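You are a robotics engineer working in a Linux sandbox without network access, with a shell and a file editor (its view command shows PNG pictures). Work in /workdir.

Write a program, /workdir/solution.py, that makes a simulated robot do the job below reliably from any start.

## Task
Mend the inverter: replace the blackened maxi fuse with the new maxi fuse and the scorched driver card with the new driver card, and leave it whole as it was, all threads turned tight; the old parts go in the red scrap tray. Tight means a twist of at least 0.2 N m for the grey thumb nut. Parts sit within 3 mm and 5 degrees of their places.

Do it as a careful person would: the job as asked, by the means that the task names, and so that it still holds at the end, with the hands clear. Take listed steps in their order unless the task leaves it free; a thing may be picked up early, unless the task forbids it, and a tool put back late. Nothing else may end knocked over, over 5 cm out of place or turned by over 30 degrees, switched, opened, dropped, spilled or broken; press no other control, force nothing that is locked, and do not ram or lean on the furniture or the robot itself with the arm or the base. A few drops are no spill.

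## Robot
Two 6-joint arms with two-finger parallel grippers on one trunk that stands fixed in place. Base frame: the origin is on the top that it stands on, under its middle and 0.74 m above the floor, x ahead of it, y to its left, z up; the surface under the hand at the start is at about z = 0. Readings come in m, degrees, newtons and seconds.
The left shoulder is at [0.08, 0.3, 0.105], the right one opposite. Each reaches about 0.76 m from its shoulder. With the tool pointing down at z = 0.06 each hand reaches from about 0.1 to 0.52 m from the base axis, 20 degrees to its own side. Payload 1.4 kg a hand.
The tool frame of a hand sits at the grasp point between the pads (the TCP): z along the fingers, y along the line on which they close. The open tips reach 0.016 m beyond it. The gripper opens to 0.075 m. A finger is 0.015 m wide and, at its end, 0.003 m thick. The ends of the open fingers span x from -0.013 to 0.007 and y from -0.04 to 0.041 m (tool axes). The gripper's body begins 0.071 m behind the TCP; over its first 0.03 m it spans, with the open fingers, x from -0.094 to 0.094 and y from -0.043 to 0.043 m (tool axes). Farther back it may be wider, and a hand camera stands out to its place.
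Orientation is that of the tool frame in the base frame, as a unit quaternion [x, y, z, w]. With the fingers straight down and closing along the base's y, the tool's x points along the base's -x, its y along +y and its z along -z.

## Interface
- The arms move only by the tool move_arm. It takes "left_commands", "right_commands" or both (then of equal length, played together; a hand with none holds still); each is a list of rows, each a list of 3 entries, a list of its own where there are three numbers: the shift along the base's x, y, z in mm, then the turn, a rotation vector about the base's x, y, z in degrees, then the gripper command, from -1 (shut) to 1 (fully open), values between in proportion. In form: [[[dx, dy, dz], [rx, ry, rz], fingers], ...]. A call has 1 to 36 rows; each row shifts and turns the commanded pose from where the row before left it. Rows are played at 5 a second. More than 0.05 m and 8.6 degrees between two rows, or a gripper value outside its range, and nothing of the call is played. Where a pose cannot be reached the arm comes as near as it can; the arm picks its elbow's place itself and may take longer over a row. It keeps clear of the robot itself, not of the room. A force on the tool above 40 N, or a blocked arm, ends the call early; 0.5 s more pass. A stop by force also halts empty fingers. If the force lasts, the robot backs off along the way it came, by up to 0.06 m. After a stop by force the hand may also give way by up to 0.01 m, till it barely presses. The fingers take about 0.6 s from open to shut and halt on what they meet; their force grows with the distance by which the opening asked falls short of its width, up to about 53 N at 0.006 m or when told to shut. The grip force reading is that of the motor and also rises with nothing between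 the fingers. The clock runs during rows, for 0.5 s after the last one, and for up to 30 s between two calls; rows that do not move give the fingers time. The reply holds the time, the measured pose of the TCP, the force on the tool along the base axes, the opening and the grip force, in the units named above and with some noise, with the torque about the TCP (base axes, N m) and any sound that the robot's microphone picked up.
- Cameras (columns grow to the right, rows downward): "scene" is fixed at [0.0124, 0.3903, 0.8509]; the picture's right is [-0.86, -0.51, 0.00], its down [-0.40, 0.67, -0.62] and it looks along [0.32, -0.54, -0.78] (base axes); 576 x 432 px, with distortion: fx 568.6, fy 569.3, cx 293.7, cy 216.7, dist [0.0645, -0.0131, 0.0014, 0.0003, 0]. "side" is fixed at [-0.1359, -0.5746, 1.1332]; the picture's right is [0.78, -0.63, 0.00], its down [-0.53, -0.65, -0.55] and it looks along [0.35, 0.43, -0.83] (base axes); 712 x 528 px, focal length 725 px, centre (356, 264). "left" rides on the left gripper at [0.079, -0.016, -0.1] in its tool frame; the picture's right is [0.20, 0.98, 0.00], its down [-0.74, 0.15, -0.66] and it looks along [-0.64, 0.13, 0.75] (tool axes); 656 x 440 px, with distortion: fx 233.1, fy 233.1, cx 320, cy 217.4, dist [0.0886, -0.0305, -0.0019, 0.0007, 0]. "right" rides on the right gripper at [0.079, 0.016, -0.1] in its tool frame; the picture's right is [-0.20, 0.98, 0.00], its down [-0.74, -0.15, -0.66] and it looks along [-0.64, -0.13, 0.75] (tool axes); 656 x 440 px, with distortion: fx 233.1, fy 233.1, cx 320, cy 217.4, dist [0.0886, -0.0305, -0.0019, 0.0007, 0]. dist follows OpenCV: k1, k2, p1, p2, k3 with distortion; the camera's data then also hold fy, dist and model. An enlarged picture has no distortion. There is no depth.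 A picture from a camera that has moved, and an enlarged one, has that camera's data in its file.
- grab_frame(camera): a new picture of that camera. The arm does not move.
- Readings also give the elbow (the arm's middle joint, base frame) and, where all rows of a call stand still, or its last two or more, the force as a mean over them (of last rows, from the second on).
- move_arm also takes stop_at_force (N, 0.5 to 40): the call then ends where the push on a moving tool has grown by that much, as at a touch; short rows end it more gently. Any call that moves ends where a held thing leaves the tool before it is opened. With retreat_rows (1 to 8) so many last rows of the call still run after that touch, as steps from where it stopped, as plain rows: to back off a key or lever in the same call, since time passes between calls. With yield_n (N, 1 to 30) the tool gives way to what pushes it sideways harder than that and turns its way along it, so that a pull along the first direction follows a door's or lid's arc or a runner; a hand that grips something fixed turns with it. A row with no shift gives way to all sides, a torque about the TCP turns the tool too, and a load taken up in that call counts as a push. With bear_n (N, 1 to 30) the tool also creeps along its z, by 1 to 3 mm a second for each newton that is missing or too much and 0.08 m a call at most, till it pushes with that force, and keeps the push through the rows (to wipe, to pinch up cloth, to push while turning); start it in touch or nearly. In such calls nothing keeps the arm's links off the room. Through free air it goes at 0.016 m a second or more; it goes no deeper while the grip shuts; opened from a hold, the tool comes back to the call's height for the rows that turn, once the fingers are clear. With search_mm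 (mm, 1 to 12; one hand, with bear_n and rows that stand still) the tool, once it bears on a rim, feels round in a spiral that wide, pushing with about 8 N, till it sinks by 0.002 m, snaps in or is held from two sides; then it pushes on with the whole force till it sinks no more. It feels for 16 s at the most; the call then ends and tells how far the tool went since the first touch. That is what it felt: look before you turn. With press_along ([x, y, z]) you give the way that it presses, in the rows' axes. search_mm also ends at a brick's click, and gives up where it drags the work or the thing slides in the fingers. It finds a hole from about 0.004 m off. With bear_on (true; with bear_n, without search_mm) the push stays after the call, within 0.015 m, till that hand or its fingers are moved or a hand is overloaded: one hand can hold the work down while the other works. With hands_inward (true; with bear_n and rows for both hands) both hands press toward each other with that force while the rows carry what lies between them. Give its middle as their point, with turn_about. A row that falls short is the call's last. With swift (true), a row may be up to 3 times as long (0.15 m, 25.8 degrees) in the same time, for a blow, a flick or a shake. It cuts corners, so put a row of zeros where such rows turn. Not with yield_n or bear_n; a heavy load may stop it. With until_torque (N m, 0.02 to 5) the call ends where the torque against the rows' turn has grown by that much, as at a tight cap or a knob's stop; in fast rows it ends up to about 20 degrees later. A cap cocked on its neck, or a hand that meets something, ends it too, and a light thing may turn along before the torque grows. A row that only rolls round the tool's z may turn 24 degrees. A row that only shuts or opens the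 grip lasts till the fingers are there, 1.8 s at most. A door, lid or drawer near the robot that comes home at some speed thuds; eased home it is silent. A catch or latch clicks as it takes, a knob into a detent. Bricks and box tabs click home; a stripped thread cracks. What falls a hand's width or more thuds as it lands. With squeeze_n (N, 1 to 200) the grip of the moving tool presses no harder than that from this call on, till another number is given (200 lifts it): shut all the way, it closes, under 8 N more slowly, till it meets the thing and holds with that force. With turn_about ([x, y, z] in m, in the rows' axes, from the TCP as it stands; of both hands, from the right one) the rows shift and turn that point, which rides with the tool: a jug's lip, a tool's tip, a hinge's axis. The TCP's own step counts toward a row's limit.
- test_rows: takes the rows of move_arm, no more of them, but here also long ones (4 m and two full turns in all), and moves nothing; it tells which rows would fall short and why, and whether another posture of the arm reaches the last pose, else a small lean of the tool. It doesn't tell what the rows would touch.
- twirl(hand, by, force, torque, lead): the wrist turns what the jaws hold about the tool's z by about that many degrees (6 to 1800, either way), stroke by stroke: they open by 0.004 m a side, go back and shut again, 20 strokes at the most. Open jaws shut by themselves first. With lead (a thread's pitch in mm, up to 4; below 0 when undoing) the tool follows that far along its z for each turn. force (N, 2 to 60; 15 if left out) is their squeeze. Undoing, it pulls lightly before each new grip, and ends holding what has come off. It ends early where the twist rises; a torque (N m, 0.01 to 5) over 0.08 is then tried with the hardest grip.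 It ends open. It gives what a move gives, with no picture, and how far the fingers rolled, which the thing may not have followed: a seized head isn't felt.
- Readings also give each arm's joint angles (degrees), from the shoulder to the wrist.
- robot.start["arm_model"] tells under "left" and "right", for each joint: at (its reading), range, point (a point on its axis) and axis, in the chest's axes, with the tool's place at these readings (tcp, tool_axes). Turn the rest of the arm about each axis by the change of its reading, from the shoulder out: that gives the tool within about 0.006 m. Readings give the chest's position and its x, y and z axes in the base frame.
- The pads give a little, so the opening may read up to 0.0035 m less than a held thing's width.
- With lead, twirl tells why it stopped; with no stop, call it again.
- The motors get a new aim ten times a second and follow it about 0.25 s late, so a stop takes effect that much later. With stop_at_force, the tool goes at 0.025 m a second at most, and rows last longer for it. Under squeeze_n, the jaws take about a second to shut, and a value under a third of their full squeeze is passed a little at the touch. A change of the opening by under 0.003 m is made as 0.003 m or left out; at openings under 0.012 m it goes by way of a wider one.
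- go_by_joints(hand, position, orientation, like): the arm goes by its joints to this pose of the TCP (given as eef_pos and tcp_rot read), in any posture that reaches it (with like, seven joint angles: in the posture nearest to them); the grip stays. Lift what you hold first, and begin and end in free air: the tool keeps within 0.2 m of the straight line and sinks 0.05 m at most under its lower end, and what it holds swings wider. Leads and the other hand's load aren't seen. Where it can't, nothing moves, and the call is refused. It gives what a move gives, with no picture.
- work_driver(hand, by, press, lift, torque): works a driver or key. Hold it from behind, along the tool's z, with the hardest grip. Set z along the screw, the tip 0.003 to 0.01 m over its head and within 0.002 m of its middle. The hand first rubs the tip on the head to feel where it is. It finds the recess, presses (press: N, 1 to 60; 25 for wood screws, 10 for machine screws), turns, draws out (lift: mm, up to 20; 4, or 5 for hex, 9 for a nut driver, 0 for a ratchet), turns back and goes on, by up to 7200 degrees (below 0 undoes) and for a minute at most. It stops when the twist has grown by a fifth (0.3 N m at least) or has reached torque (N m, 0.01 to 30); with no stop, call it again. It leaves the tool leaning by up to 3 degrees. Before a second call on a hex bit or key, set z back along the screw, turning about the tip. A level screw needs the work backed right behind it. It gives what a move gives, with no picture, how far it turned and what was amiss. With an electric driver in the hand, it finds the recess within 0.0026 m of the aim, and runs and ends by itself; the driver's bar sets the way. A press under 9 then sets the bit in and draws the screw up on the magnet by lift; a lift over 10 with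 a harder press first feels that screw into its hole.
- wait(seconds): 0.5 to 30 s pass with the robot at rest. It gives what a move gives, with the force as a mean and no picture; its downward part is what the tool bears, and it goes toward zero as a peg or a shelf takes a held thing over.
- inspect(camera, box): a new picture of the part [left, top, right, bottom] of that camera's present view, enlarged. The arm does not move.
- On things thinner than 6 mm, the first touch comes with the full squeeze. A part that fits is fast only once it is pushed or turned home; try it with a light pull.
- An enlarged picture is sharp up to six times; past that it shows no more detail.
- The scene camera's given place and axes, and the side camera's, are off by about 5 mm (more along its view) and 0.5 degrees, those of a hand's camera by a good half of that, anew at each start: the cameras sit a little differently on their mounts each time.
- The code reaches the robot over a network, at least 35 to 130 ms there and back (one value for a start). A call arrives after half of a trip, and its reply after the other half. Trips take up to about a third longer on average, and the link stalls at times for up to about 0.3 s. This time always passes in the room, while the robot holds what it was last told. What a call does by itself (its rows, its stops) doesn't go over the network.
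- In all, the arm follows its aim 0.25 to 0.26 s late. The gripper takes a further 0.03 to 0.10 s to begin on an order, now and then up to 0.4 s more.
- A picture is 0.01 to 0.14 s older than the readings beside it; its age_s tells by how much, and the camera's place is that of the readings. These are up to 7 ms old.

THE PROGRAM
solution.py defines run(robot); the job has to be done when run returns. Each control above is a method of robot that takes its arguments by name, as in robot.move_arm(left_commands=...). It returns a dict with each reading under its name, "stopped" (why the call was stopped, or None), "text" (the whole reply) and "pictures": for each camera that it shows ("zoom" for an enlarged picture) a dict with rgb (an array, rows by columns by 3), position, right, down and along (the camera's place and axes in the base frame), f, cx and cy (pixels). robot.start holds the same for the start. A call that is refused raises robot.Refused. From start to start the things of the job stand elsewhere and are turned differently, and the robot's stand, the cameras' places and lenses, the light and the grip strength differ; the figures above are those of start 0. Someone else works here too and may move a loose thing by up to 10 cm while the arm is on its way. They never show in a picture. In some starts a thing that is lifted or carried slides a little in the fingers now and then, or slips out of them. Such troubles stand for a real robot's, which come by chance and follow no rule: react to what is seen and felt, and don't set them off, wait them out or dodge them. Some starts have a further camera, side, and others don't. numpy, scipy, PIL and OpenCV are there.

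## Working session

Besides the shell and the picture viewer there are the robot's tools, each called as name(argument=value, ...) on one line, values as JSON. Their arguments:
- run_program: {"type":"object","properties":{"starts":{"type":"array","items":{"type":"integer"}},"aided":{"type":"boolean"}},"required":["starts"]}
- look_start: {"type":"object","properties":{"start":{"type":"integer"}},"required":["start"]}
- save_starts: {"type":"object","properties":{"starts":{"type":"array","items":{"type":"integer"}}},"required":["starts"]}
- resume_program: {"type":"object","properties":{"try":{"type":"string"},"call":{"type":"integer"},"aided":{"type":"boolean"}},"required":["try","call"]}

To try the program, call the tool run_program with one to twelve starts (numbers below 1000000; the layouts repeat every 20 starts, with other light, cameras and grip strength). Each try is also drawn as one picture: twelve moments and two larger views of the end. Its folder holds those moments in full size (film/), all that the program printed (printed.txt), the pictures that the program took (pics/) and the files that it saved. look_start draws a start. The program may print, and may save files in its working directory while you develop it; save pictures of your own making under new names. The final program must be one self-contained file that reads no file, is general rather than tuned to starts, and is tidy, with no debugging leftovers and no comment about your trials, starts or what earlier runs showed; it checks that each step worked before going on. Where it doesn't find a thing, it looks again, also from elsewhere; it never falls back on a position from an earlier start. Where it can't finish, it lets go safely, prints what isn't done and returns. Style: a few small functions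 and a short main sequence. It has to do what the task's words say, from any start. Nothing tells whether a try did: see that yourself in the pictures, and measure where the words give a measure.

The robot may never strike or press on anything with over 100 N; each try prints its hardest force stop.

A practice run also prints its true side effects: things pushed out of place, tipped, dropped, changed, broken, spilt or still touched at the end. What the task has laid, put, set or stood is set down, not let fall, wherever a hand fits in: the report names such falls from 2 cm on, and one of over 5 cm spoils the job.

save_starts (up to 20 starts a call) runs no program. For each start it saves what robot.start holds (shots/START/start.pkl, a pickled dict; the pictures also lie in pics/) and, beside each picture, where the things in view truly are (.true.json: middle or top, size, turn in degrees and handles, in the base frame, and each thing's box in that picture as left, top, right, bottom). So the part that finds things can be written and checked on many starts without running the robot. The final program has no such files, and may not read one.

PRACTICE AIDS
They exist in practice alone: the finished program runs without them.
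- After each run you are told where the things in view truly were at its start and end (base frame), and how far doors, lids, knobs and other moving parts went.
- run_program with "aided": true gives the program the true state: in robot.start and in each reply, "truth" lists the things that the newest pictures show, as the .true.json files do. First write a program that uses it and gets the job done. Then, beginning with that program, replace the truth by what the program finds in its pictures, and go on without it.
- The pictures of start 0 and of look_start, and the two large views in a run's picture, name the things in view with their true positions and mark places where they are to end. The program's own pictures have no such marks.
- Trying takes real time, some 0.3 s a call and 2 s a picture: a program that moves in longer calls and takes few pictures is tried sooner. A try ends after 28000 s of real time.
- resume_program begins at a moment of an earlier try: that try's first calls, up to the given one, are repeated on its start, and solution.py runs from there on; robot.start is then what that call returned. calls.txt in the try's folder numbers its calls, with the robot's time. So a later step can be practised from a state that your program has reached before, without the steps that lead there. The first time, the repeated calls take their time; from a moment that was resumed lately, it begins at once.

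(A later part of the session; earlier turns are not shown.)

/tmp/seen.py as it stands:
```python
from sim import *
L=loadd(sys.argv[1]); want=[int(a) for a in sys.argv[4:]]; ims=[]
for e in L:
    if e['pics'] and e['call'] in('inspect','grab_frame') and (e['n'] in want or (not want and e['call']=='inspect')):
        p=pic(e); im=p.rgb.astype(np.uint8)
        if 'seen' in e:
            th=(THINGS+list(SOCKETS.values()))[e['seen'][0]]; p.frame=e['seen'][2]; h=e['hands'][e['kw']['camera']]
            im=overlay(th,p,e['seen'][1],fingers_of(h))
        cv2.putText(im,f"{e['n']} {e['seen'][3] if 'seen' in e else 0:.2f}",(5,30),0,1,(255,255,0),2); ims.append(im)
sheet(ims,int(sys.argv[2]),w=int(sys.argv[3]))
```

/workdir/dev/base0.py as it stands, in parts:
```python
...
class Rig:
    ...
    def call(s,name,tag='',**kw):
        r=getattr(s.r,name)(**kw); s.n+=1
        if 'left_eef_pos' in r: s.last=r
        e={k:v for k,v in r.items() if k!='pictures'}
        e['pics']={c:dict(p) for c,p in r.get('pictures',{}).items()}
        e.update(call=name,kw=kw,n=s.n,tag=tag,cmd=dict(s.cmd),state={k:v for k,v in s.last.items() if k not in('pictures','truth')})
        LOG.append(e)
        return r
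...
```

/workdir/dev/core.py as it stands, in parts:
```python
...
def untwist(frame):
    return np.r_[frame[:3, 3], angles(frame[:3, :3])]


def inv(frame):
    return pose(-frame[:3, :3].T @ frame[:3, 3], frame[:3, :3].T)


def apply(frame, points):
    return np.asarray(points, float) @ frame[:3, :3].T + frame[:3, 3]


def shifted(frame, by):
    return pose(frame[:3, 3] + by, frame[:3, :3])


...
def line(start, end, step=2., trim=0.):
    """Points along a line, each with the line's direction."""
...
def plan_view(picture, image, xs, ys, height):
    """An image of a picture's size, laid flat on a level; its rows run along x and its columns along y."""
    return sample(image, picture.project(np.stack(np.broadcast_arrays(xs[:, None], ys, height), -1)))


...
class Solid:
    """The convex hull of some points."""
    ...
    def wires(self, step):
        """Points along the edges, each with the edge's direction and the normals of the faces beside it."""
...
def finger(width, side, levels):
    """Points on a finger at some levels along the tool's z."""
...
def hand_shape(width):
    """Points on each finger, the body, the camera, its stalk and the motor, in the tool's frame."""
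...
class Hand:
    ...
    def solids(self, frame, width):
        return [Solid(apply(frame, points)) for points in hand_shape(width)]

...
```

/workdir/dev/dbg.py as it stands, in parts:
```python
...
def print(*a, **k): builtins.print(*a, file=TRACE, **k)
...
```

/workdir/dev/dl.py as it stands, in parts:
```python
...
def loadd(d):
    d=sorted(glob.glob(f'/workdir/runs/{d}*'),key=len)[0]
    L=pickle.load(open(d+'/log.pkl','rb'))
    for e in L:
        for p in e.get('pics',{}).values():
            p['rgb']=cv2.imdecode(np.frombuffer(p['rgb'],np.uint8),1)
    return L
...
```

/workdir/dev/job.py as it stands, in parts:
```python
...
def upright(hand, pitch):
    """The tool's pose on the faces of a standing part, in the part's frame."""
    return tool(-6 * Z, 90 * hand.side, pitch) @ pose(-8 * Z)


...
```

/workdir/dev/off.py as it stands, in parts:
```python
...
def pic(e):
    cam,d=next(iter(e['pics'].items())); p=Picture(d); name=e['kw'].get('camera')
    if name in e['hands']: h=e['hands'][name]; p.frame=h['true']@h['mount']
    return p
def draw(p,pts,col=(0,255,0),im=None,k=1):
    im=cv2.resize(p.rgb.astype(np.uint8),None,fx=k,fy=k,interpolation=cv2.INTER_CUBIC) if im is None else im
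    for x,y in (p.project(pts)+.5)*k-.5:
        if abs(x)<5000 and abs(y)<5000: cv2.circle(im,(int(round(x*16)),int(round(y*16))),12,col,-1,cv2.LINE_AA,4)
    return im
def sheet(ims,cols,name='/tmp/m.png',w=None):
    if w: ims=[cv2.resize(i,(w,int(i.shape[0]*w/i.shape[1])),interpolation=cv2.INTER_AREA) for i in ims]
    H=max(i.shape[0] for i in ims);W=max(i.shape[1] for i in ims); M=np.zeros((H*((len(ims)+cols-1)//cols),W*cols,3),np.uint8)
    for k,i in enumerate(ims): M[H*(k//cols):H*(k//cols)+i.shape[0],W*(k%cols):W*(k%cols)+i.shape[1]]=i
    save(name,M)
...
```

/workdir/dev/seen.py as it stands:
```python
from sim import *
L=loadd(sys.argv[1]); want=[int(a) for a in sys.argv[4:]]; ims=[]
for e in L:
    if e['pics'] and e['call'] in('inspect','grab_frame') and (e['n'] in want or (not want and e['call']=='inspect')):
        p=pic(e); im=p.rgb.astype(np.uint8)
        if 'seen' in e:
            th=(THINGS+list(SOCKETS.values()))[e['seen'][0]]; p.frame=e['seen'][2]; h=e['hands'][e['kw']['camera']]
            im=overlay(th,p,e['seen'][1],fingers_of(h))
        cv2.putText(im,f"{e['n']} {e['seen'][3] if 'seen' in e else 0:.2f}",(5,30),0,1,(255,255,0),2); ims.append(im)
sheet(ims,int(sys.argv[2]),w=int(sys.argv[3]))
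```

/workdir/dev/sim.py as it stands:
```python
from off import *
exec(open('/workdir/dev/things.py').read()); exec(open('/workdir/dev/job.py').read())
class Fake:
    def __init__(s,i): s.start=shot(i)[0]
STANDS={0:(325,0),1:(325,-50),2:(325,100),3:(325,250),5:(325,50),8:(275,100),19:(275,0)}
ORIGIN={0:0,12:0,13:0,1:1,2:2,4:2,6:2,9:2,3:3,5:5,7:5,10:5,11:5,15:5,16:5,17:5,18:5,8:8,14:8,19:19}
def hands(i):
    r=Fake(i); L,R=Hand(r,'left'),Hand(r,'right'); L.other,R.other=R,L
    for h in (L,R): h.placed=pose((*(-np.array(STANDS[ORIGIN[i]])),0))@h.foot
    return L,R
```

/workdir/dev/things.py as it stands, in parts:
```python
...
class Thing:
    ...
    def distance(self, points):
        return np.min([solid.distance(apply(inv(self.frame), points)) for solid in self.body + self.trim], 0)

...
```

resume_program(try="021_start19", call=484, aided=true)

```text
start 19: the program ran to its end; ended at 956 s after 140 calls; force stops 0; side effects: none; picture: runs/022_start19/film.png
truly, at the start (base frame, m): inverter guard middle [0.275, 0.0, 0.069], turned -90.0 degrees; inverter cover middle [0.275, 0.0, 0.067], turned -90.0 degrees; new maxi fuse middle [0.064, -0.123, 0.005], turned 30.0 degrees; new driver card middle [0.16, -0.229, 0.012], turned -122.0 degrees; grey thumb nut middle [0.224, 0.086, 0.088], turned -90.0 degrees; grey thumb nut middle [0.326, 0.086, 0.088], turned -90.0 degrees; grey thumb nut middle [0.223, -0.086, 0.088], turned -90.0 degrees; grey thumb nut middle [0.326, -0.086, 0.088], turned -90.0 degrees; inv scrap top [0.338, -0.172, 0.012], turned -178.0 degrees; red scrap tray middle [0.338, -0.172, 0.021], turned -178.0 degrees; repair kit board middle [0.325, 0.0, 0.011], turned -90.0 degrees; inverter chassis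 middle [0.275, 0.006, 0.048], turned -90.0 degrees; inverter leaflet middle [0.593, 0.0, 0.133], turned -90.0 degrees
truly, at the end (base frame, m): inverter guard middle [0.412, 0.246, 0.022], turned -90.0 degrees; inverter cover middle [0.258, 0.247, 0.045], turned -90.0 degrees; new maxi fuse middle [0.251, 0.03, 0.037], turned -90.0 degrees; new driver card middle [0.158, -0.228, 0.011], turned -120.0 degrees; grey thumb nut middle [0.391, 0.084, 0.017], turned -104.0 degrees; grey thumb nut middle [0.424, 0.056, 0.017], turned -116.0 degrees; grey thumb nut middle [0.391, -0.083, 0.017], turned -137.0 degrees; grey thumb nut middle [0.421, -0.059, 0.017], turned -118.0 degrees; blackened maxi fuse middle [0.301, -0.188, 0.017], turned -41.0 degrees; scorched driver card middle [0.365, -0.179, 0.016], turned -173.0 degrees; inv scrap top [0.338, -0.172, 0.012], turned -178.0 degrees; inverter chassis middle [0.275, 0.007, 0.048], turned -90.0 degrees; red scrap tray middle [0.338, -0.172, 0.021], turned -178.0 degrees; repair kit board middle [0.325, 0.0, 0.011], turned -90.0 degrees; inverter leaflet middle [0.593, 0.0, 0.133], turned -90.0 degrees
resumed 021_start19/marks.pkl 484 miss 0.20 time 756.5 756.2
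done 624 955.9
```

```bash
cd /workdir; export PYTHONPATH=$PYTHONPATH:/workdir/dev; sed -n '/mark.*plug/,$p' runs/022_start19/trace.txt | grep -v "^[0-9]* push" | cut -c1-215 | head -90; python3 dev/seen.py 022_start19 3 620
```

```text
==== mark 544 plug t=848
547 travel l p[-26.9  31.7  79.3] e[-0.7  0.1  0. ][-0.2  0.1  0.2] F [-0.6  0.3  2.6] lag [-0.4  0.9  0.5 -0.8 -0.6  0.2] w 7.8 54.0
548 fix l 138 [-0.9 -1.2 -0.6  0.1  0.1 -0.2]
549 seen new fuse 0.68 [-27.8  29.8  71.6  -2.3  -0.1   0.8] change [-2.3  0.  -7.2] [-2.3 -0.3  0.4]
550 glide l p[-24.4  30.2  82.2] e[-0.5 -0.6  0.2][-0.3 -0.  -0. ] F [-3.2  4.  -2.9] lag [ 0.3  0.9 -1.   0.8  0.7 -0.8] w 7.8 54.4
551 seen socket 0.53 [-24.8  28.6  32.7  -0.2  -0.3   0.3] change [-1.2 -1.4  0. ] [-0.2 -0.3  0.3]
558 settle False l p[-25.6  29.5  81.1] e[-0.2 -0.1 -0.9][ 0.  -0.1  0. ] F [ 2.3 -4.6  2.5] lag [-0.5 -1.2  0.8 -0.6  0.5  0.5] w 7.8 53.7
559 glide l p[-25.   28.5  75.6] e[ 0.3 -1.   0.6][-0.4 -0.1  0. ] F [-1.4 -1.5  2.9] lag [-0.5  0.8  1.  -0.8 -0.6 -0.5] w 7.8 54.2
559 at [ 0.4 -1.1 13.2 -0.4 -0.1  0. ] [[-24.0, 5.0, 51.0, -89.0, 0]] l p[-25.   28.5  75.6] F [-1.4 -1.5  2.9] lag [-0.5  0.8  1.  -0.8 -0.6 -0.5] w 7.8 54.2
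560 in [-0.6  0.5  8.5  0.1  0.3  0. ] [[-24.0, 6.0, 47.0, -90.0, 0]] l p[-26.  30.  71.] F [ 0.4 -0.8  5.2] lag [-0.1  1.8  1.5  1.3 -1.1 -0.4] w 7.8 53.5
561 in [-0.7  0.4  4.3  0.4  0.4 -0.6] [[-24.0, 5.0, 43.0, -90.0, 0]] l p[-26.   29.9  66.8] F [ 1.3 -0.5 11.8] lag [ 0.3  2.8  2.7  1.3 -1.2 -0.2] w 7.8 53.9
562 !! move_arm heard: snap
562 in [-1.   0.4 -1.4  0.8  0.8 -0.9] [[-24.0, 5.0, 37.0, -90.0, 1]] l p[-26.2  29.8  61.1] F [ 0.2  0.1 16.7] lag [ 0.4  3.6  3.5  1.3 -1.2 -0.5] w 7.8 54.0
563 in [-2.5  1.2 -3.6  1.1  0.9 -1.1] [[-24.0, 5.0, 37.0, -90.0, 1]] l p[-27.6  30.6  58.9] F [ 1.6  0.6 23.9] lag [ 0.4  5.5  4.2 -0.2 -1.6 -0.9] w 7.8 54.2
565 seen new fuse 0.72 [-25.9  27.3  53.2  -0.1   0.3  -0.7] change [ 0.  -0.3 -0.2] [-0.4  0.   0.1]
568 jaws 18 l p[-25.   28.8  62.6] F [ 1.6 -1.   0.3] lag [-0.2 -0.4  0.1 -0.3  0.2  0. ] w 18.0 0.0
569 glide l p[-22.   25.6 137. ] e[ 3.1 -3.2 -1. ][-0.8 -0.6 -0.1] F [-4.   4.4 -2.6] lag [-0.4  0.8 -1.   1.7 -0.3 -0.6] w 18.0 0.1
==== mark 569 step 9 scrap the old card t=879
chose gap 21.9 26 yaw -90 pitch 30 [-51.   90.   79.9] 
570 travel l p[-51.  161.  139.8] e[0.  1.  1.8][-0.3 -0.4  0.2] F [ 2.1 -3.   2.6] lag [-0.3 -0.6  0.9  0.4  0.7 -0.8] w 25.8 0.1
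571 fix l 177 [ 0.9  0.2  0.5 -0.1 -0.1  0.1]
572 glide l p[-51.8  89.8 124. ] e[-0.8 -0.2  1. ][0.1 0.  0. ] F [ 3.5 -2.1  2.3] lag [ 0.1 -0.9  1.  -1.  -0.8  0.5] w 25.8 0.1
573 fix l 98 [-0.4  0.1  0.4 -0.1 -0.  -0.2]
574 glide l p[-51.5  90.5 109.5] e[-0.5  0.5 -2.4][0.4 0.4 0.1] F [-1.9 -2.3  3. ] lag [-0.5  0.4  0.6 -0.7 -0.8 -0.8] w 25.8 0.1
575 settle True l p[-51.1  90.5 111.6] e[-0.1  0.5 -0.3][ 0.  -0.1  0.1] F [-0.1 -0.6 -2.6] lag [-0.4 -0.9 -0.9 -0.7 -0.6 -0.6] w 25.8 0.0
576 glide l p[-51.3  90.1  78.5] e[-0.3  0.1 -1.4][ 0.2  0.2 -0.1] F [0.5 0.4 2.8] lag [ 0.3  0.5  0.7 -0.7 -0.7  0.7] w 25.8 0.0
577 settle True l p[-51.5  89.9  79. ] e[-0.5 -0.1 -1. ][ 0.1  0.1 -0. ] F [ 4.4 -1.3  1.3] lag [ 0.3 -1.   0.6 -0.6 -0.5  0.6] w 25.8 0.0
578 jaws 0 l p[-51.6  89.9  79. ] F [ 5.3 -1.5  1.8] lag [ 0.3 -1.   0.7 -0.7 -0.5  0.5] w 9.6 54.3
579 travel r p[-23.3 -98.7 136.3] e[-1.8  0.4 -1.7][0.1 0.2 0.1] F [-3.7 -3.9 -2.3] lag [ 0.2  0.9 -1.2 -0.2 -0.4 -0.7] w 27.0 0.1
580 fix r 127 [-0.3  0.2 -0.9 -0.3  0.2 -0.3]
581 glide r p[-21.6 -29.8 122.1] e[-0.1 -0.7 -0.9][-0.4  0.4 -0.5] F [3.1 4.6 2. ] lag [-0.4 -1.1  1.  -1.  -0.9  0.2] w 27.0 0.1
582 fix r 111 [1.  0.6 1.4 0.3 0.1 0.5]
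583 glide r p[-21.9 -30.3  92.5] e[-0.4 -1.1 -0.6][-0.4  0.2 -0. ] F [0.8 1.4 2.5] lag [-0.4  0.7  0.8 -1.  -0.8 -0.6] w 27.0 0.1
587 settle True r p[-21.3 -29.4  93. ] e[ 0.2 -0.3 -0.1][-0.4  0.1  0.1] F [-1.5 -0.2  2. ] lag [-0.3  0.8  0.6 -0.5 -0.4 -0.5] w 27.0 0.1
588 glide r p[-22.  -29.6  62.1] e[-0.5 -0.4  1. ][-0.2  0.3 -0.3] F [ 0.6 -0.9  2.6] lag [ 0.1  0.9  0.9 -1.1 -0.7  0.2] w 27.0 0.1
588 settle True r p[-22.  -29.6  62.1] e[-0.5 -0.4  1. ][-0.2  0.3 -0.3] F [ 0.6 -0.9  2.6] lag [ 0.1  0.9  0.9 -1.1 -0.7  0.2] w 27.0 0.1
589 jaws 0 r p[-22.1 -29.3  61.7] F [ 1.  -0.5  4.9] lag [ 0.   0.9  0.7 -0.8 -0.8  0.1] w 11.3 53.8
592 !! move_arm stopped in row 3 (right hand): the arm was blocked; the commanded pose is now the measured one
594 !! move_arm heard: pop
596 jaws 26 l p[-52.5  88.9  78.4] F [-0.1  1.4  1.2] lag [ 0.1  0.6  0.1 -0.2 -0.6  0.1] w 26.4 0.1
597 glide l p[-52.4 108.7 112.8] e[ 0.  -0.3 -0.3][ 0.  -0.3 -0.1] F [-1.2 -2.2 -3.6] lag [-0.6 -0.8 -1.1  0.8 -0.9 -0.7] w 26.4 0.0
599 travel l p[ -1.9 286.5 147.5] e[-0.2  0.2 -2.5][ 0.2  0.1 -0.3] F [-3.9 -0.4 -3.7] lag [-0.5  0.8 -1.5  1.   0.5  0.7] w 26.4 0.0
==== mark 599 discard t=923
chose gap 20.0 75 yaw 7 pitch 0 [  62.8 -173.   138. ] 
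600 travel r p[  63.8 -174.2  136.9] e[ 1.  -1.2 -1.1][-0.1 -0.2  0.2] F [-6.4 -2.3 -3.5] lag [-0.2  0.8 -1.1  0.8  0.4  0.8] w 11.3 54.4
601 fix r 173 [-1.  -0.4 -0.5 -0.1 -0.3  0.1]
602 seen tray 0.83 [  65.  -171.3   32.9   -1.6    1.8    1.9] change [ 1.8  1.4 -0.7] [0.5 0.9 0.6]
chose gap 8.0 29.299999999999997 yaw 9 pitch 30 [  86.3 -163.    50.6] 
605 travel r p[  84.9 -162.6   66.2] e[-1.4  0.4 -0.3][ 0.3  0.3 -0.1] F [ 0.3 -0.4  1.6] lag [ 0.3  0.9  0.6 -0.8  0.9  0.3] w 11.0 54.4
606 fix r 55 [-0.  -0.2  1.4  0.1 -0.1 -0. ]
607 seen old card -0.27 [  89.2 -162.4   65.4  -24.3  -17.8  -80.6] change [-0.9  0.2  0.2] [-1.2 -0.3 -0.2]
607 settle True r p[  84.9 -162.6   66.2] e[-1.4  0.4 -0.3][ 0.3  0.3 -0.1] F [ 0.3 -0.4  1.6] lag [ 0.3  0.9  0.6 -0.8  0.9  0.3] w 11.0 54.4
608 glide r p[  84.7 -164.8   51.8] e[-1.6 -1.8  4.3][-0.5  0.3  0.2] F [-1.1  1.2  6.1] lag [-0.1  1.4  1.  -1.8  0.5 -0.3] w 11.0 53.9
609 jaws 29 r p[  85.8 -164.1   48.3] F [-1.2  0.9  1.8] lag [-0.1  1.   0.6 -0.7  0.4 -0.3] w 29.0 0.1
610 glide r p[  88.3 -161.4  134.9] e[ 2.4  2.8 -3.1][ 0.4 -0.5  0.2] F [-0.8  1.4 -3.1] lag [-0.5 -1.  -1.3  2.1 -0.6 -0.5] w 29.0 0.0
611 fix r 41 [ 3.6 -0.9  0.8  0.3  0.2 -0.4]
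==== mark 612 end t=938
613 travel r p[ -53.2 -440.3  150.3] e[-0.2 -0.3  0.3][-0.2 -0.4 -0. ] F [ 3.  -1.5  2.4] lag [-0.1 -0.4  0.4  0.8 -0.4 -0.4] w 29.0 0.1
615 travel l p[-19.6 -19.  111. ] e[0.4 1.  1. ][-0.1  0.   0. ] F [-0.8 -0.7  2.2] lag [-0.2  1.1  0.5 -0.6  0.7 -0.5] w 74.8 0.0
616 fix l 193 [-0.3  0.1 -0.6 -0.   0.2 -0.1]
620 travel l p[-29.9 -19.6  98.9] e[ 0.1  0.4 -1.1][0.3 0.1 0.2] F [ 3.7 -5.   2.3] lag [ 0.4 -1.1  0.8 -0.7  0.6  0.4] w 74.8 0.0
621 fix l 144 [-0.8  0.4  0.9 -0.2 -0.3  0. ]
624 travel l p[ -0.9 284.1 151.3] e[ 0.8 -2.2  1.3][-0.  -0.4  0.2] F [ 3.5 -1.7  3.3] lag [-0.9 -0.6  0.8  0.8 -0.8 -1.3] w 74.8 0.2
done 624 955.9
```

View /tmp/m.png

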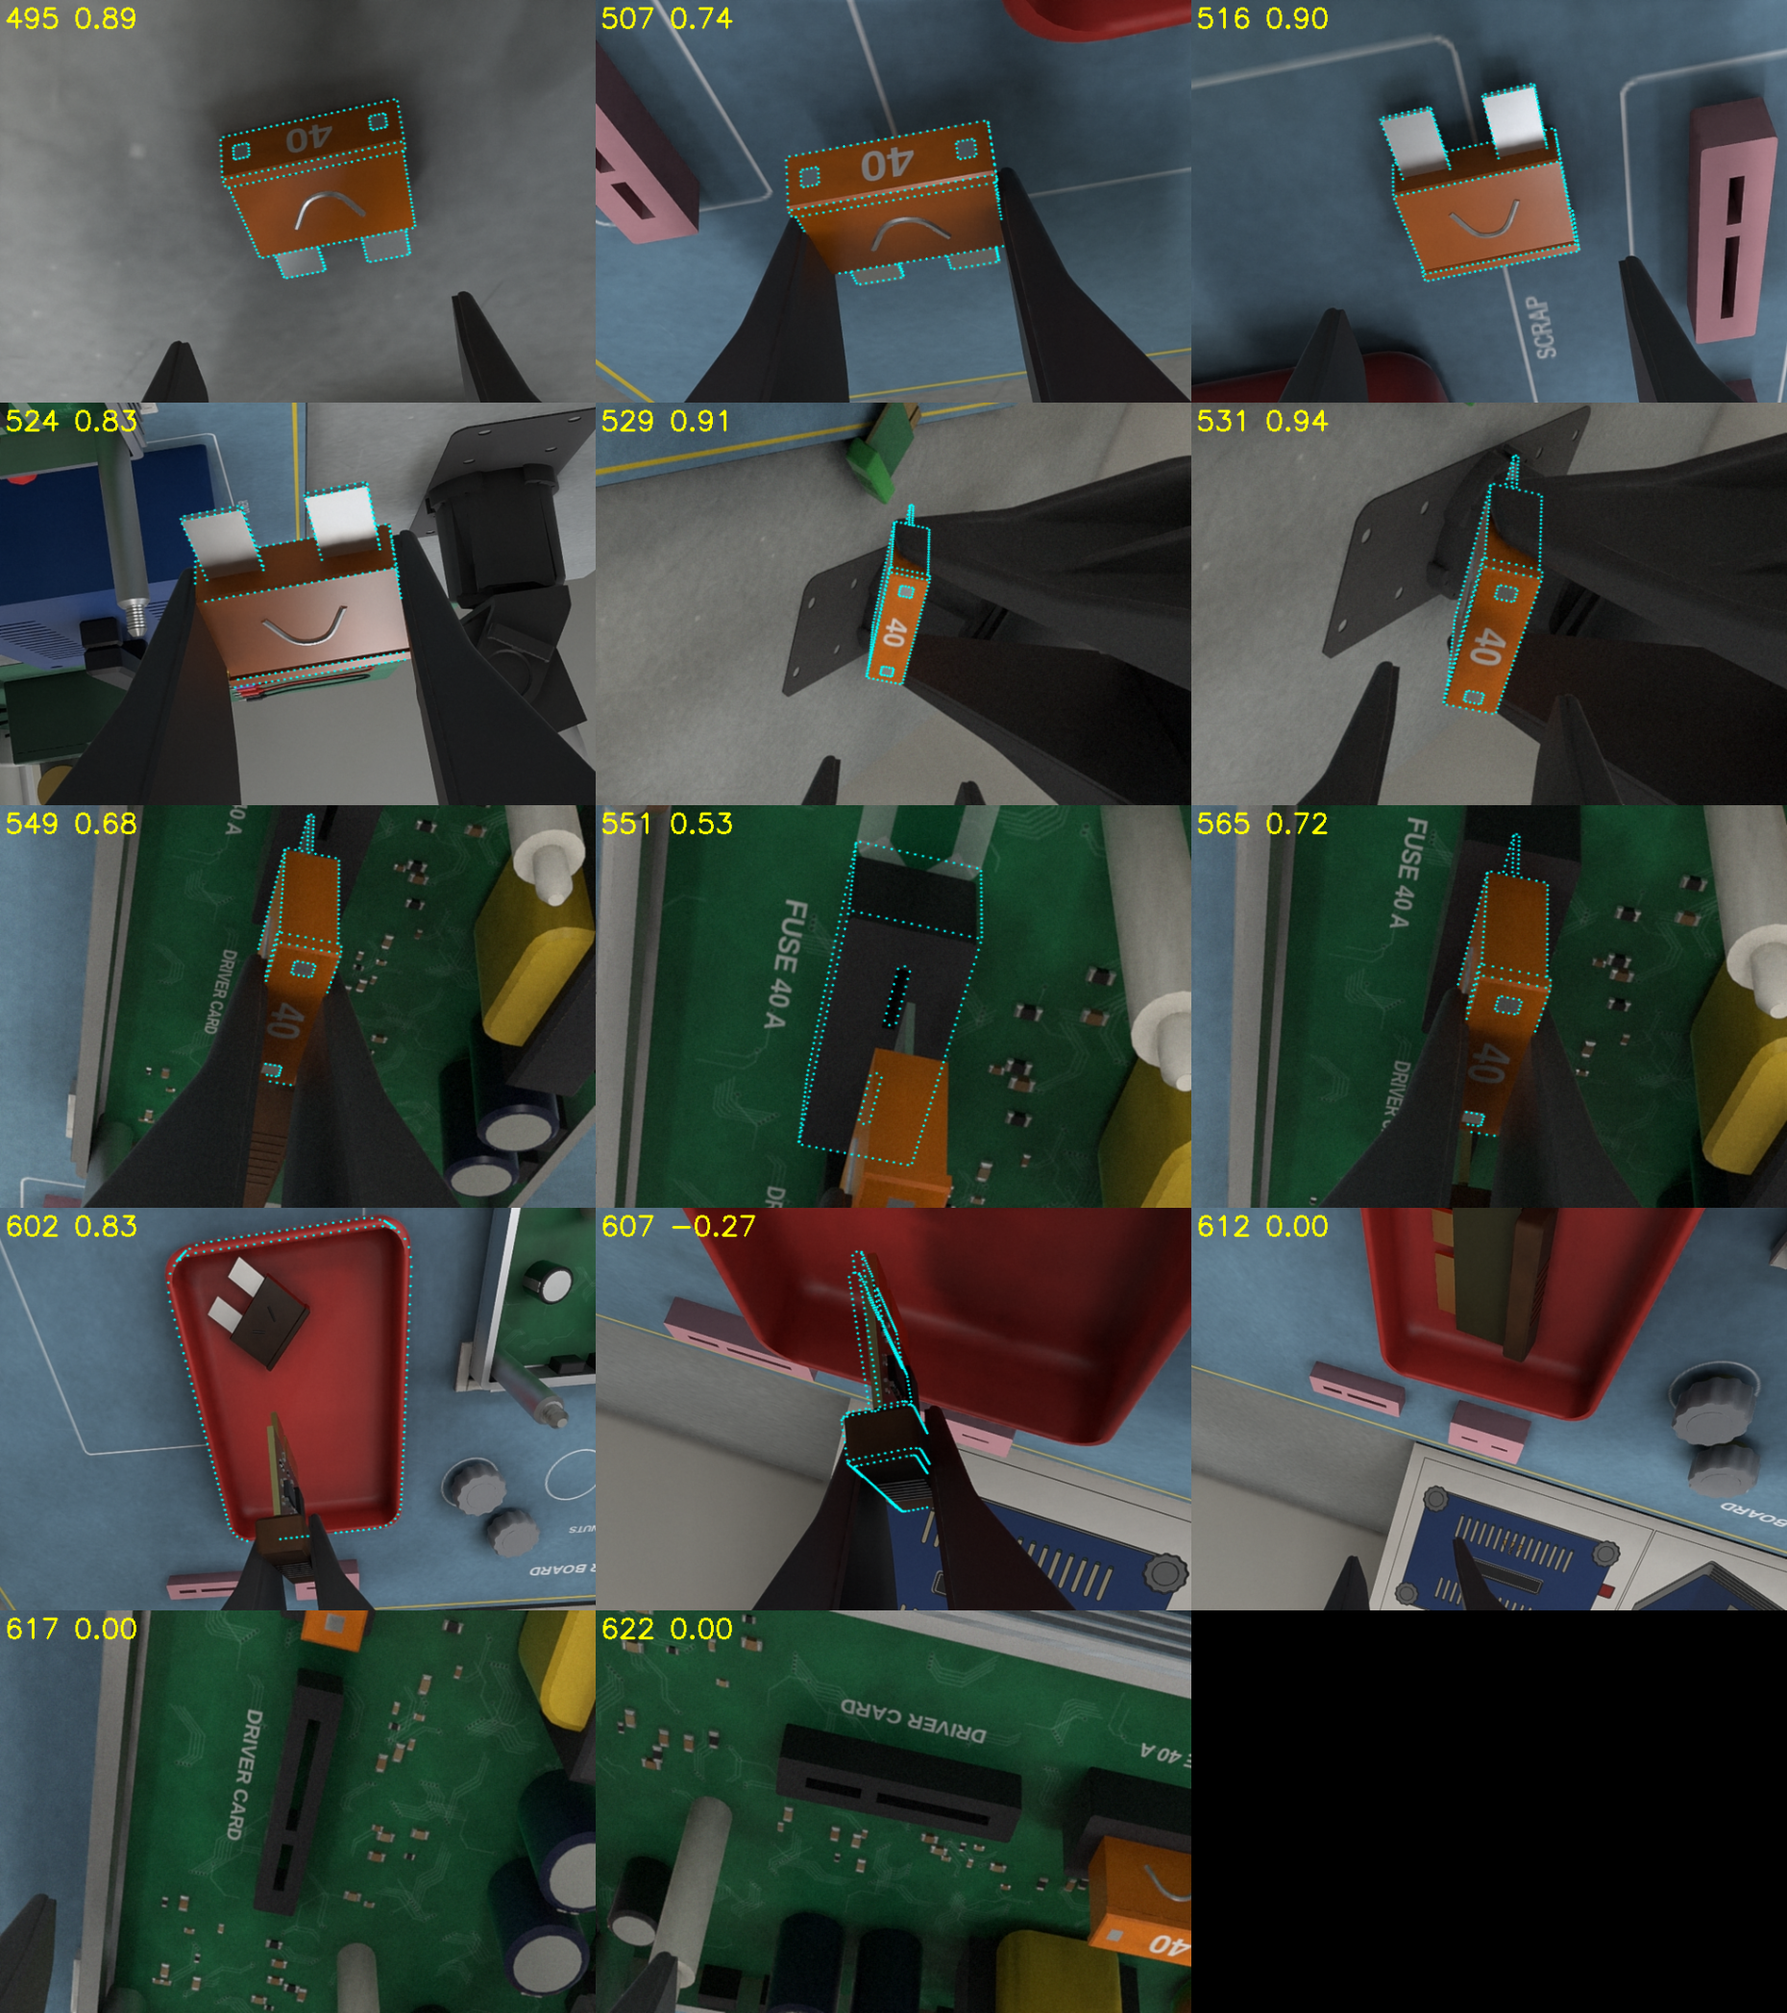

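```bash
cd /workdir; export PYTHONPATH=$PYTHONPATH:/workdir/dev; sed -n '/mark.*hand_over/,/mark.*plug/p' runs/022_start19/trace.txt | cut -c1-170; grep "^59[0-9] push" runs/022_start19/trace.txt | cut -c1-170
cat > /tmp/a.py <<'E'
from sim import *
L={e['n']:e for e in loadd('022_start19')}
for n in range(528,552):
    e=L[n]; t=[t for t in e.get('truth',[]) if 'new maxi' in t['name']]
    if t and 'left_eef_pos' in e: print(n,e['call'],np.array(t[0]['centre'])*1000-[275,0,0],t[0]['yaw'],t[0]['tilt'],'in hand',apply(inv(e['hands']['left']['true']),np.array(t[0]['centre'])*1000-[275,0,0]).round(1),e['left_width'],e['left_finger_force'])
V=[pic(L[n]) for n in (617,622)]
ims=[]
for z in (27,29):
  for p in V:
    xs=np.arange(-32,-10,.1); ys=np.arange(-54,8,.1)
    im=np.clip(255*(plan_view(p,p.rgb,xs,ys,z)/255)**.5,0,255).astype(np.uint8)
    for y in range(-50,6,5):
        c=int((y+54)*10); cv2.line(im,(c,0),(c,12),(255,255,0)); cv2.putText(im,str(y),(c-12,26),0,.4,(255,255,0))
    for x in range(-30,-10,5):
        r=int((x+32)*10); cv2.line(im,(0,r),(12,r),(255,255,0)); cv2.putText(im,str(x),(14,r+4),0,.4,(255,255,0))
    ims.append(im)
sheet(ims,2)
E
python3 /tmp/a.py
```

```text
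==== mark 520 hand_over t=811
523 travel r p[-96.9 -66.3 118.6] e[-0.7 -1.2 -1.4][-0.5  0.3 -0.2] F [-2.  -0.4  4. ] lag [-0.4  0.7  0.6 -0.8 -0.8 -0.6] w 27.8 54.2
524 seen new fuse 0.83 [-99.5 -45.1 116.6 -42.3 -49.2 -73.5] change [-1.  -0.3  0.9] [ 0.5  0.  -0.4]
chose gap 8.0 22.96 yaw -172 pitch 6 [-98.1 -43.3 117.5] (12,)
527 travel l p[-106.9    8.5  144.9] e[-1.2  0.5 -2.6][0.9 0.4 0.1] F [-1.3 -0.4  2.9] lag [-0.8  0.5  1.  -1.4 -1.  -0.8] w 22.9 0.1
528 glide l p[-107.8    8.5  150.2] e[-2.1  0.4  2.7][-0.4 -0.  -0.4] F [ 2.4 -2.4  2.9] lag [-0.5 -0.2  0.7 -0.9 -0.3 -0.6] w 22.9 0.1
529 seen new fuse 0.91 [-101.5  -47.6  116.1  -41.7  -49.6  -72.6] change [-1.8 -2.4 -0.5] [ 0.  -0.1  1.2]
530 glide l p[-104.   -21.3  128.3] e[ 0.2  0.5 -2.7][0.5 0.4 0.1] F [1.7 1.9 3. ] lag [ 0.5  0.5  0.7 -0.9  0.7  0.4] w 22.9 0.0
531 seen new fuse 0.94 [-101.2  -47.6  115.7  -42.4  -49.8  -72.4] change [ 0.2 -0.1 -0.3] [-0.6  0.3 -0.2]
532 settle True l p[-104.2  -21.4  130.1] e[-0.4  0.3 -0.2][ 0.9 -0.1  0.4] F [ 1.7 -0.4 -2.9] lag [ 0.2 -0.7 -0.8 -0.5  0.3  0.4] w 22.9 0.0
533 glide l p[-101.3  -40.4  106.9] e[-1.5  5.3 -9.7][2.2 0.9 0.5] F [-0.9  9.8  0.9] lag [ 0.2  0.8 -1.1 -2.5  0.1  0.3] w 22.9 0.1
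540 settle False l p[-99.7 -46.1 117.2] e[ 0.1 -0.4  0.6][-0.7  0.7 -0.5] F [-0.3 -0.3  4.1] lag [-0.3  0.6  0.8 -0.9 -0.4  0.1] w 22.9 0.1
541 jaws 0 l p[-100.   -44.9  113.9] F [-1.1  0.7  2.2] lag [-0.3  0.4  0.6 -1.  -0.3  0.1] w 8.1 54.2
542 jaws 46 r p[-96.2 -68.7 112.7] F [-1.5 -0.3  0.2] lag [ 0.1  0.2 -0.1 -0.7 -0.6 -0.6] w 45.8 0.0
543 glide r p[ -90.8 -104.5  145.5] e[-0.6 -1.2 -2.8][-0.1  0.1 -0.2] F [-0.7  2.4 -4.3] lag [-0.3 -0.6 -1.3  0.8 -0.7 -0.7] w 45.8 0.0
544 travel r p[ -54.3 -439.5  146.9] e[-1.3  0.5 -3.1][ 0.3  0.4 -0.1] F [-1.7  3.5 -5.2] lag [-0.2  0.7 -1.3  0.8  0.6  0.7] w 45.8 0.0
==== mark 544 plug t=848
590 push [  0 -17 -20] l p[-53.5  88.4  76.3] F [ 1.1 16.4 21.6] lag [ 2.2  3.5  2.5 -9.4 -7.6 -0.6] w 9.6 53.8
591 push [ 0.  0. 14.] r p[-19.5 -28.5  63.7] F [  1.1  -1.5 -12.1] lag [-0.  -3.7 -3.8 -8.2 -4.6  1.4] w 11.3 54.1
593 push [ 0.  0. 18.] r p[-21.6 -29.1  63.4] F [-1.6 -0.7 -1.7] lag [-0.  -0.1 -0.   0.   0.1 -0.1] w 11.3 53.9
594 push [ 0.  0. 22.] r p[  8.7  25.5 169.5] F [-0.6  0.1  1. ] lag [-0.1  0.2  0.3 -1.5 -0.9  0.3] w 11.3 53.7
528 move_arm [-98. -63. 106.] -171.0 60 in hand [15.4  3.7 80.4] 0.0229 0.1
530 move_arm [-98. -63. 106.] -171.0 60 in hand [17.2 -2.7 82.8] 0.0229 0.0
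532 move_arm [-98. -63. 106.] -171.0 60 in hand [ 8.9  2.3 46.8] 0.0229 0.0
533 move_arm [-97. -74.  97.] -173.0 63 in hand [11.1 -1.7 61.6] 0.0229 0.1
534 move_arm [-97. -74.  97.] -173.0 63 in hand [ 5.7  9.4 33.5] 0.0229 0.2
535 move_arm [-97. -74.  97.] -173.0 63 in hand [ 5.7  9.2 33.5] 0.0229 0.0
536 move_arm [-97. -74.  97.] -173.0 63 in hand [ 5.1  8.5 33.7] 0.0229 0.0
537 move_arm [-97. -67. 100.] -172.0 61 in hand [ 5.3  6.5 25.9] 0.0232 0.4
538 move_arm [-96. -66. 101.] -172.0 61 in hand [ 6.3 -7.7 24.8] 0.0229 0.0
539 move_arm [-96. -66. 101.] -172.0 61 in hand [ 7.3 -5.7 24.5] 0.0229 0.0
540 move_arm [-96. -66. 101.] -172.0 61 in hand [ 6.1 -5.6 24.8] 0.0229 0.1
541 move_arm [-96. -66. 101.] -172.0 61 in hand [ 6.2 -4.4 24.8] 0.0081 54.2
542 move_arm [-96. -66. 101.] -172.0 61 in hand [ 6.1 -0.7 24.2] 0.0078 53.9
543 move_arm [-96. -66. 101.] -172.0 61 in hand [ 6.1 -0.7 24.2] 0.0078 53.9
544 move_arm [-96. -66. 100.] -172.0 60 in hand [ 6.2 -1.6 24.7] 0.0078 54.4
545 move_arm [-95. -72. 134.] -172.0 63 in hand [ 3.3 31.  13.7] 0.0078 53.7
546 move_arm [-25.  29. 116.] -90.0 2 in hand [ 73.1 -57.2 -62.6] 0.0078 53.6
547 move_arm [-27.  31.  55.] -89.0 2 in hand [21.  -2.7 82.1] 0.0078 54.0
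550 move_arm [-23.  32.  57.] -90.0 0 in hand [ 6.1  5.2 22.2] 0.0078 54.4
```

View /tmp/m.png

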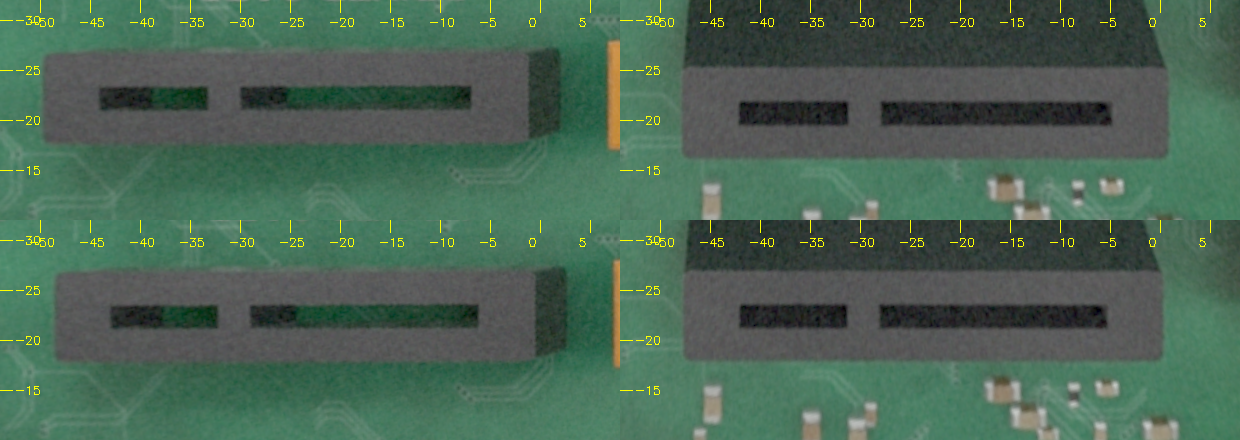

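```bash
cd /workdir; export PYTHONPATH=$PYTHONPATH:/workdir/dev; cat > /tmp/a.py <<'E'
from sim import *
L={e['n']:e for e in loadd('022_start19')}
ims=[]
for n in (532,533,536,540,541,542):
    e=L[n]; print(n,list(e['pics']))
    for c in e['pics']:
        if c in('left','right'):
            im=np.clip(255*(e['pics'][c]['rgb']/255)**.6,0,255).astype(np.uint8)[100:340,170:490]; im=cv2.resize(im,None,fx=2,fy=2,interpolation=cv2.INTER_CUBIC); cv2.putText(im,f'{n}{c}',(5,30),0,1,(255,255,0),2); ims.append(im)
sheet(ims[:9],3)
l,r=hands(19)
part=L[531]['seen'][1]; G=part@inv(inv(L[524]['hands']['right']['true'])@L[524]['seen'][1])
print('giver in part',untwist(inv(part)@G))
for pitch in (0,6,12,18,24,30,36):
    print(pitch,[round(min(s.distance(apply(part@shifted(upright(l,pitch),b*Z),np.vstack(hand_shape(23)))).min() for s in r.solids(G,27.8)),1) for b in (0,5,10,20,30,60)],
       [round(min(s.distance(apply(G,np.vstack(hand_shape(27.8)))).min() for s in l.solids(part@shifted(upright(l,pitch),b*Z),23)),1) for b in (0,5,10,20,30,60)])
E
python3 /tmp/a.py | sed 's/np.float64//g'
```

```text
532 []
533 []
536 []
540 []
541 []
542 []Traceback (most recent call last):
  File "/tmp/a.py", line 9, in <module>
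    sheet(ims[:9],3)
    ~~~~~^^^^^^^^^^^
  File "/workdir/dev/off.py", line 22, in sheet
    H=max(i.shape[0] for i in ims);W=max(i.shape[1] for i in ims); M=np.zeros((H*((len(ims)+cols-1)//cols),W*cols,3),np.uint8)
ValueError: max() iterable argument is empty
```

View /tmp/m.png

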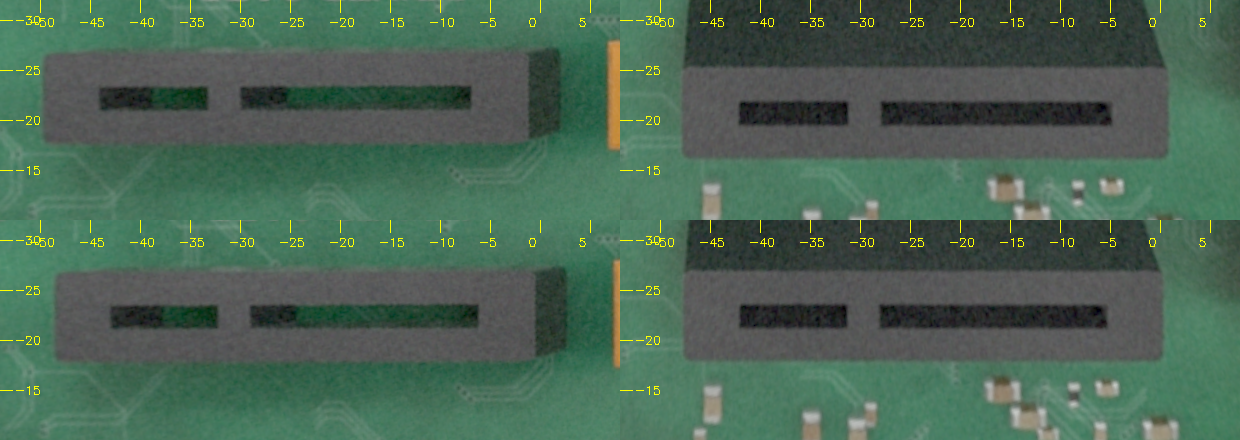

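```bash
cd /workdir; export PYTHONPATH=$PYTHONPATH:/workdir/dev; cat > /tmp/a.py <<'E'
from sim import *
L={e['n']:e for e in loadd('022_start19')}
l,r=hands(19)
part=L[531]['seen'][1]; G=part@inv(inv(L[524]['hands']['right']['true'])@L[524]['seen'][1])
print('giver in part',(inv(part)@G).round(2))
for pitch in (0,6,12,18,24,30,36):
    print(pitch,[round(min(s.distance(apply(part@shifted(upright(l,pitch),b*Z),np.vstack(hand_shape(23)))).min() for s in r.solids(G,27.8)),1) for b in (0,5,10,20,30,60)],
       [round(min(s.distance(apply(G,np.vstack(hand_shape(27.8)))).min() for s in l.solids(part@shifted(upright(l,pitch),b*Z),23)),1) for b in (0,5,10,20,30,60)])
for n in range(530,543):
    e=L[n]
    if 'left_eef_pos' in e: print(n,'taker in part',untwist(inv(part)@L[min(n+1,542)]['hands']['left']['true']@inv(upright(l,12))).round(1),'giver',np.array(e['right_eef_pos'])*1000,e['left_wrist_force'],e['right_wrist_force'])
e=L[531]; p=pic(e); p.frame=e['seen'][2]
im=np.clip(255*(p.rgb/255)**.55,0,255).astype(np.uint8); p.rgb=im
im=draw(p,np.vstack([apply(G,Solid(finger(27.8,s,(16,8,-8,-30,-45))).wires(2)[:,:3]) for s in (-1,1)]),k=2)
sheet([im],1)
E
python3 /tmp/a.py | sed 's/np.float64//g'
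```

```text
giver in part [[ -0.26   0.01  -0.96  12.44]
 [  0.    -1.    -0.01  -0.54]
 [ -0.97  -0.01   0.26 -17.42]
 [  0.     0.     0.     1.  ]]
0 [(-0.5), (1.4), (2.2), (6.2), (9.1), (32.4)] [(-0.3), (0.9), (2.1), (6.3), (13.5), (31.7)]
6 [(-0.8), (2.3), (2.3), (6.5), (8.6), (31.8)] [(0.1), (1.3), (2.5), (7.4), (12.0), (29.7)]
12 [(0.7), (2.5), (2.5), (6.3), (8.2), (31.4)] [(0.5), (1.7), (3.0), (8.4), (10.5), (29.0)]
18 [(1.6), (2.9), (2.9), (6.5), (9.0), (31.0)] [(0.9), (2.0), (3.8), (9.2), (12.3), (28.2)]
24 [(0.2), (3.3), (3.4), (6.8), (10.0), (30.7)] [(1.3), (2.4), (4.5), (9.6), (13.2), (28.2)]
30 [(-1.0), (2.2), (3.1), (7.1), (11.1), (30.5)] [(0.3), (2.8), (5.1), (9.4), (12.8), (27.4)]
36 [(-2.0), (1.0), (2.8), (6.6), (11.6), (30.4)] [(-1.2), (1.7), (4.7), (10.0), (13.0), (27.3)]
530 taker in part [-2.  -0.2 27.4  0.3  1.2  0.1] giver [175.4 -48.1 132.6] [1.7, 1.9, 3.0] [-0.2, -0.4, 2.1]
532 taker in part [-0.4 -0.3 28.2  0.5  0.9 -0. ] giver [175.4 -48.5 132.2] [1.7, -0.4, -2.9] [-1.9, -1.1, 1.9]
533 taker in part [-11.2  -0.6   0.    0.1   2.3   0.7] giver [176.5 -57.2 123. ] [-0.9, 9.8, 0.9] [-0.8, -2.9, 0.8]
534 taker in part [-11.   -0.5  -0.    0.1   2.3   0.7] giver [176.5 -57.3 122.8] [-2.1, 5.7, -0.3] [-0.7, -2.4, 1.3]
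535 taker in part [-10.4   0.1   0.    0.2   2.1   0.5] giver [176.5 -57.3 122.7] [-3.6, 5.4, -1.7] [-1.0, -2.9, 1.3]
536 taker in part [-9.5 -0.5 -0.1  0.   2.   0.4] giver [176.4 -57.3 122.7] [-2.8, 4.2, -2.6] [-0.4, -1.5, 1.9]
537 taker in part [ 4.  -0.3  0.1 -0.5 -0.5  0.2] giver [176.1 -51.8 126.8] [-1.7, 1.7, -2.2] [-0.5, -2.1, 1.2]
538 taker in part [ 2.  -1.1  0.  -0.9 -0.7  0.3] giver [176.5 -50.6 127.8] [0.1, -2.0, 1.7] [-0.6, 0.2, 1.4]
539 taker in part [ 1.9  0.   0.  -0.8 -0.7  0.4] giver [176.5 -50.6 127.7] [-1.9, 0.7, 2.8] [-0.7, -0.6, -0.1]
540 taker in part [ 0.7  0.   0.  -0.8 -0.6  0.4] giver [176.5 -50.6 127.7] [-0.3, -0.3, 4.1] [-0.1, -0.9, 1.0]
541 taker in part [-2.7 -0.  -0.6 -0.9 -0.1  0.6] giver [176.4 -50.7 127.4] [-1.1, 0.7, 2.2] [0.3, -1.6, 1.3]
542 taker in part [-2.7 -0.  -0.6 -0.9 -0.1  0.6] giver [176.1 -50.4 127.5] [-0.4, 0.8, 2.9] [-1.5, -0.3, 0.2]
```

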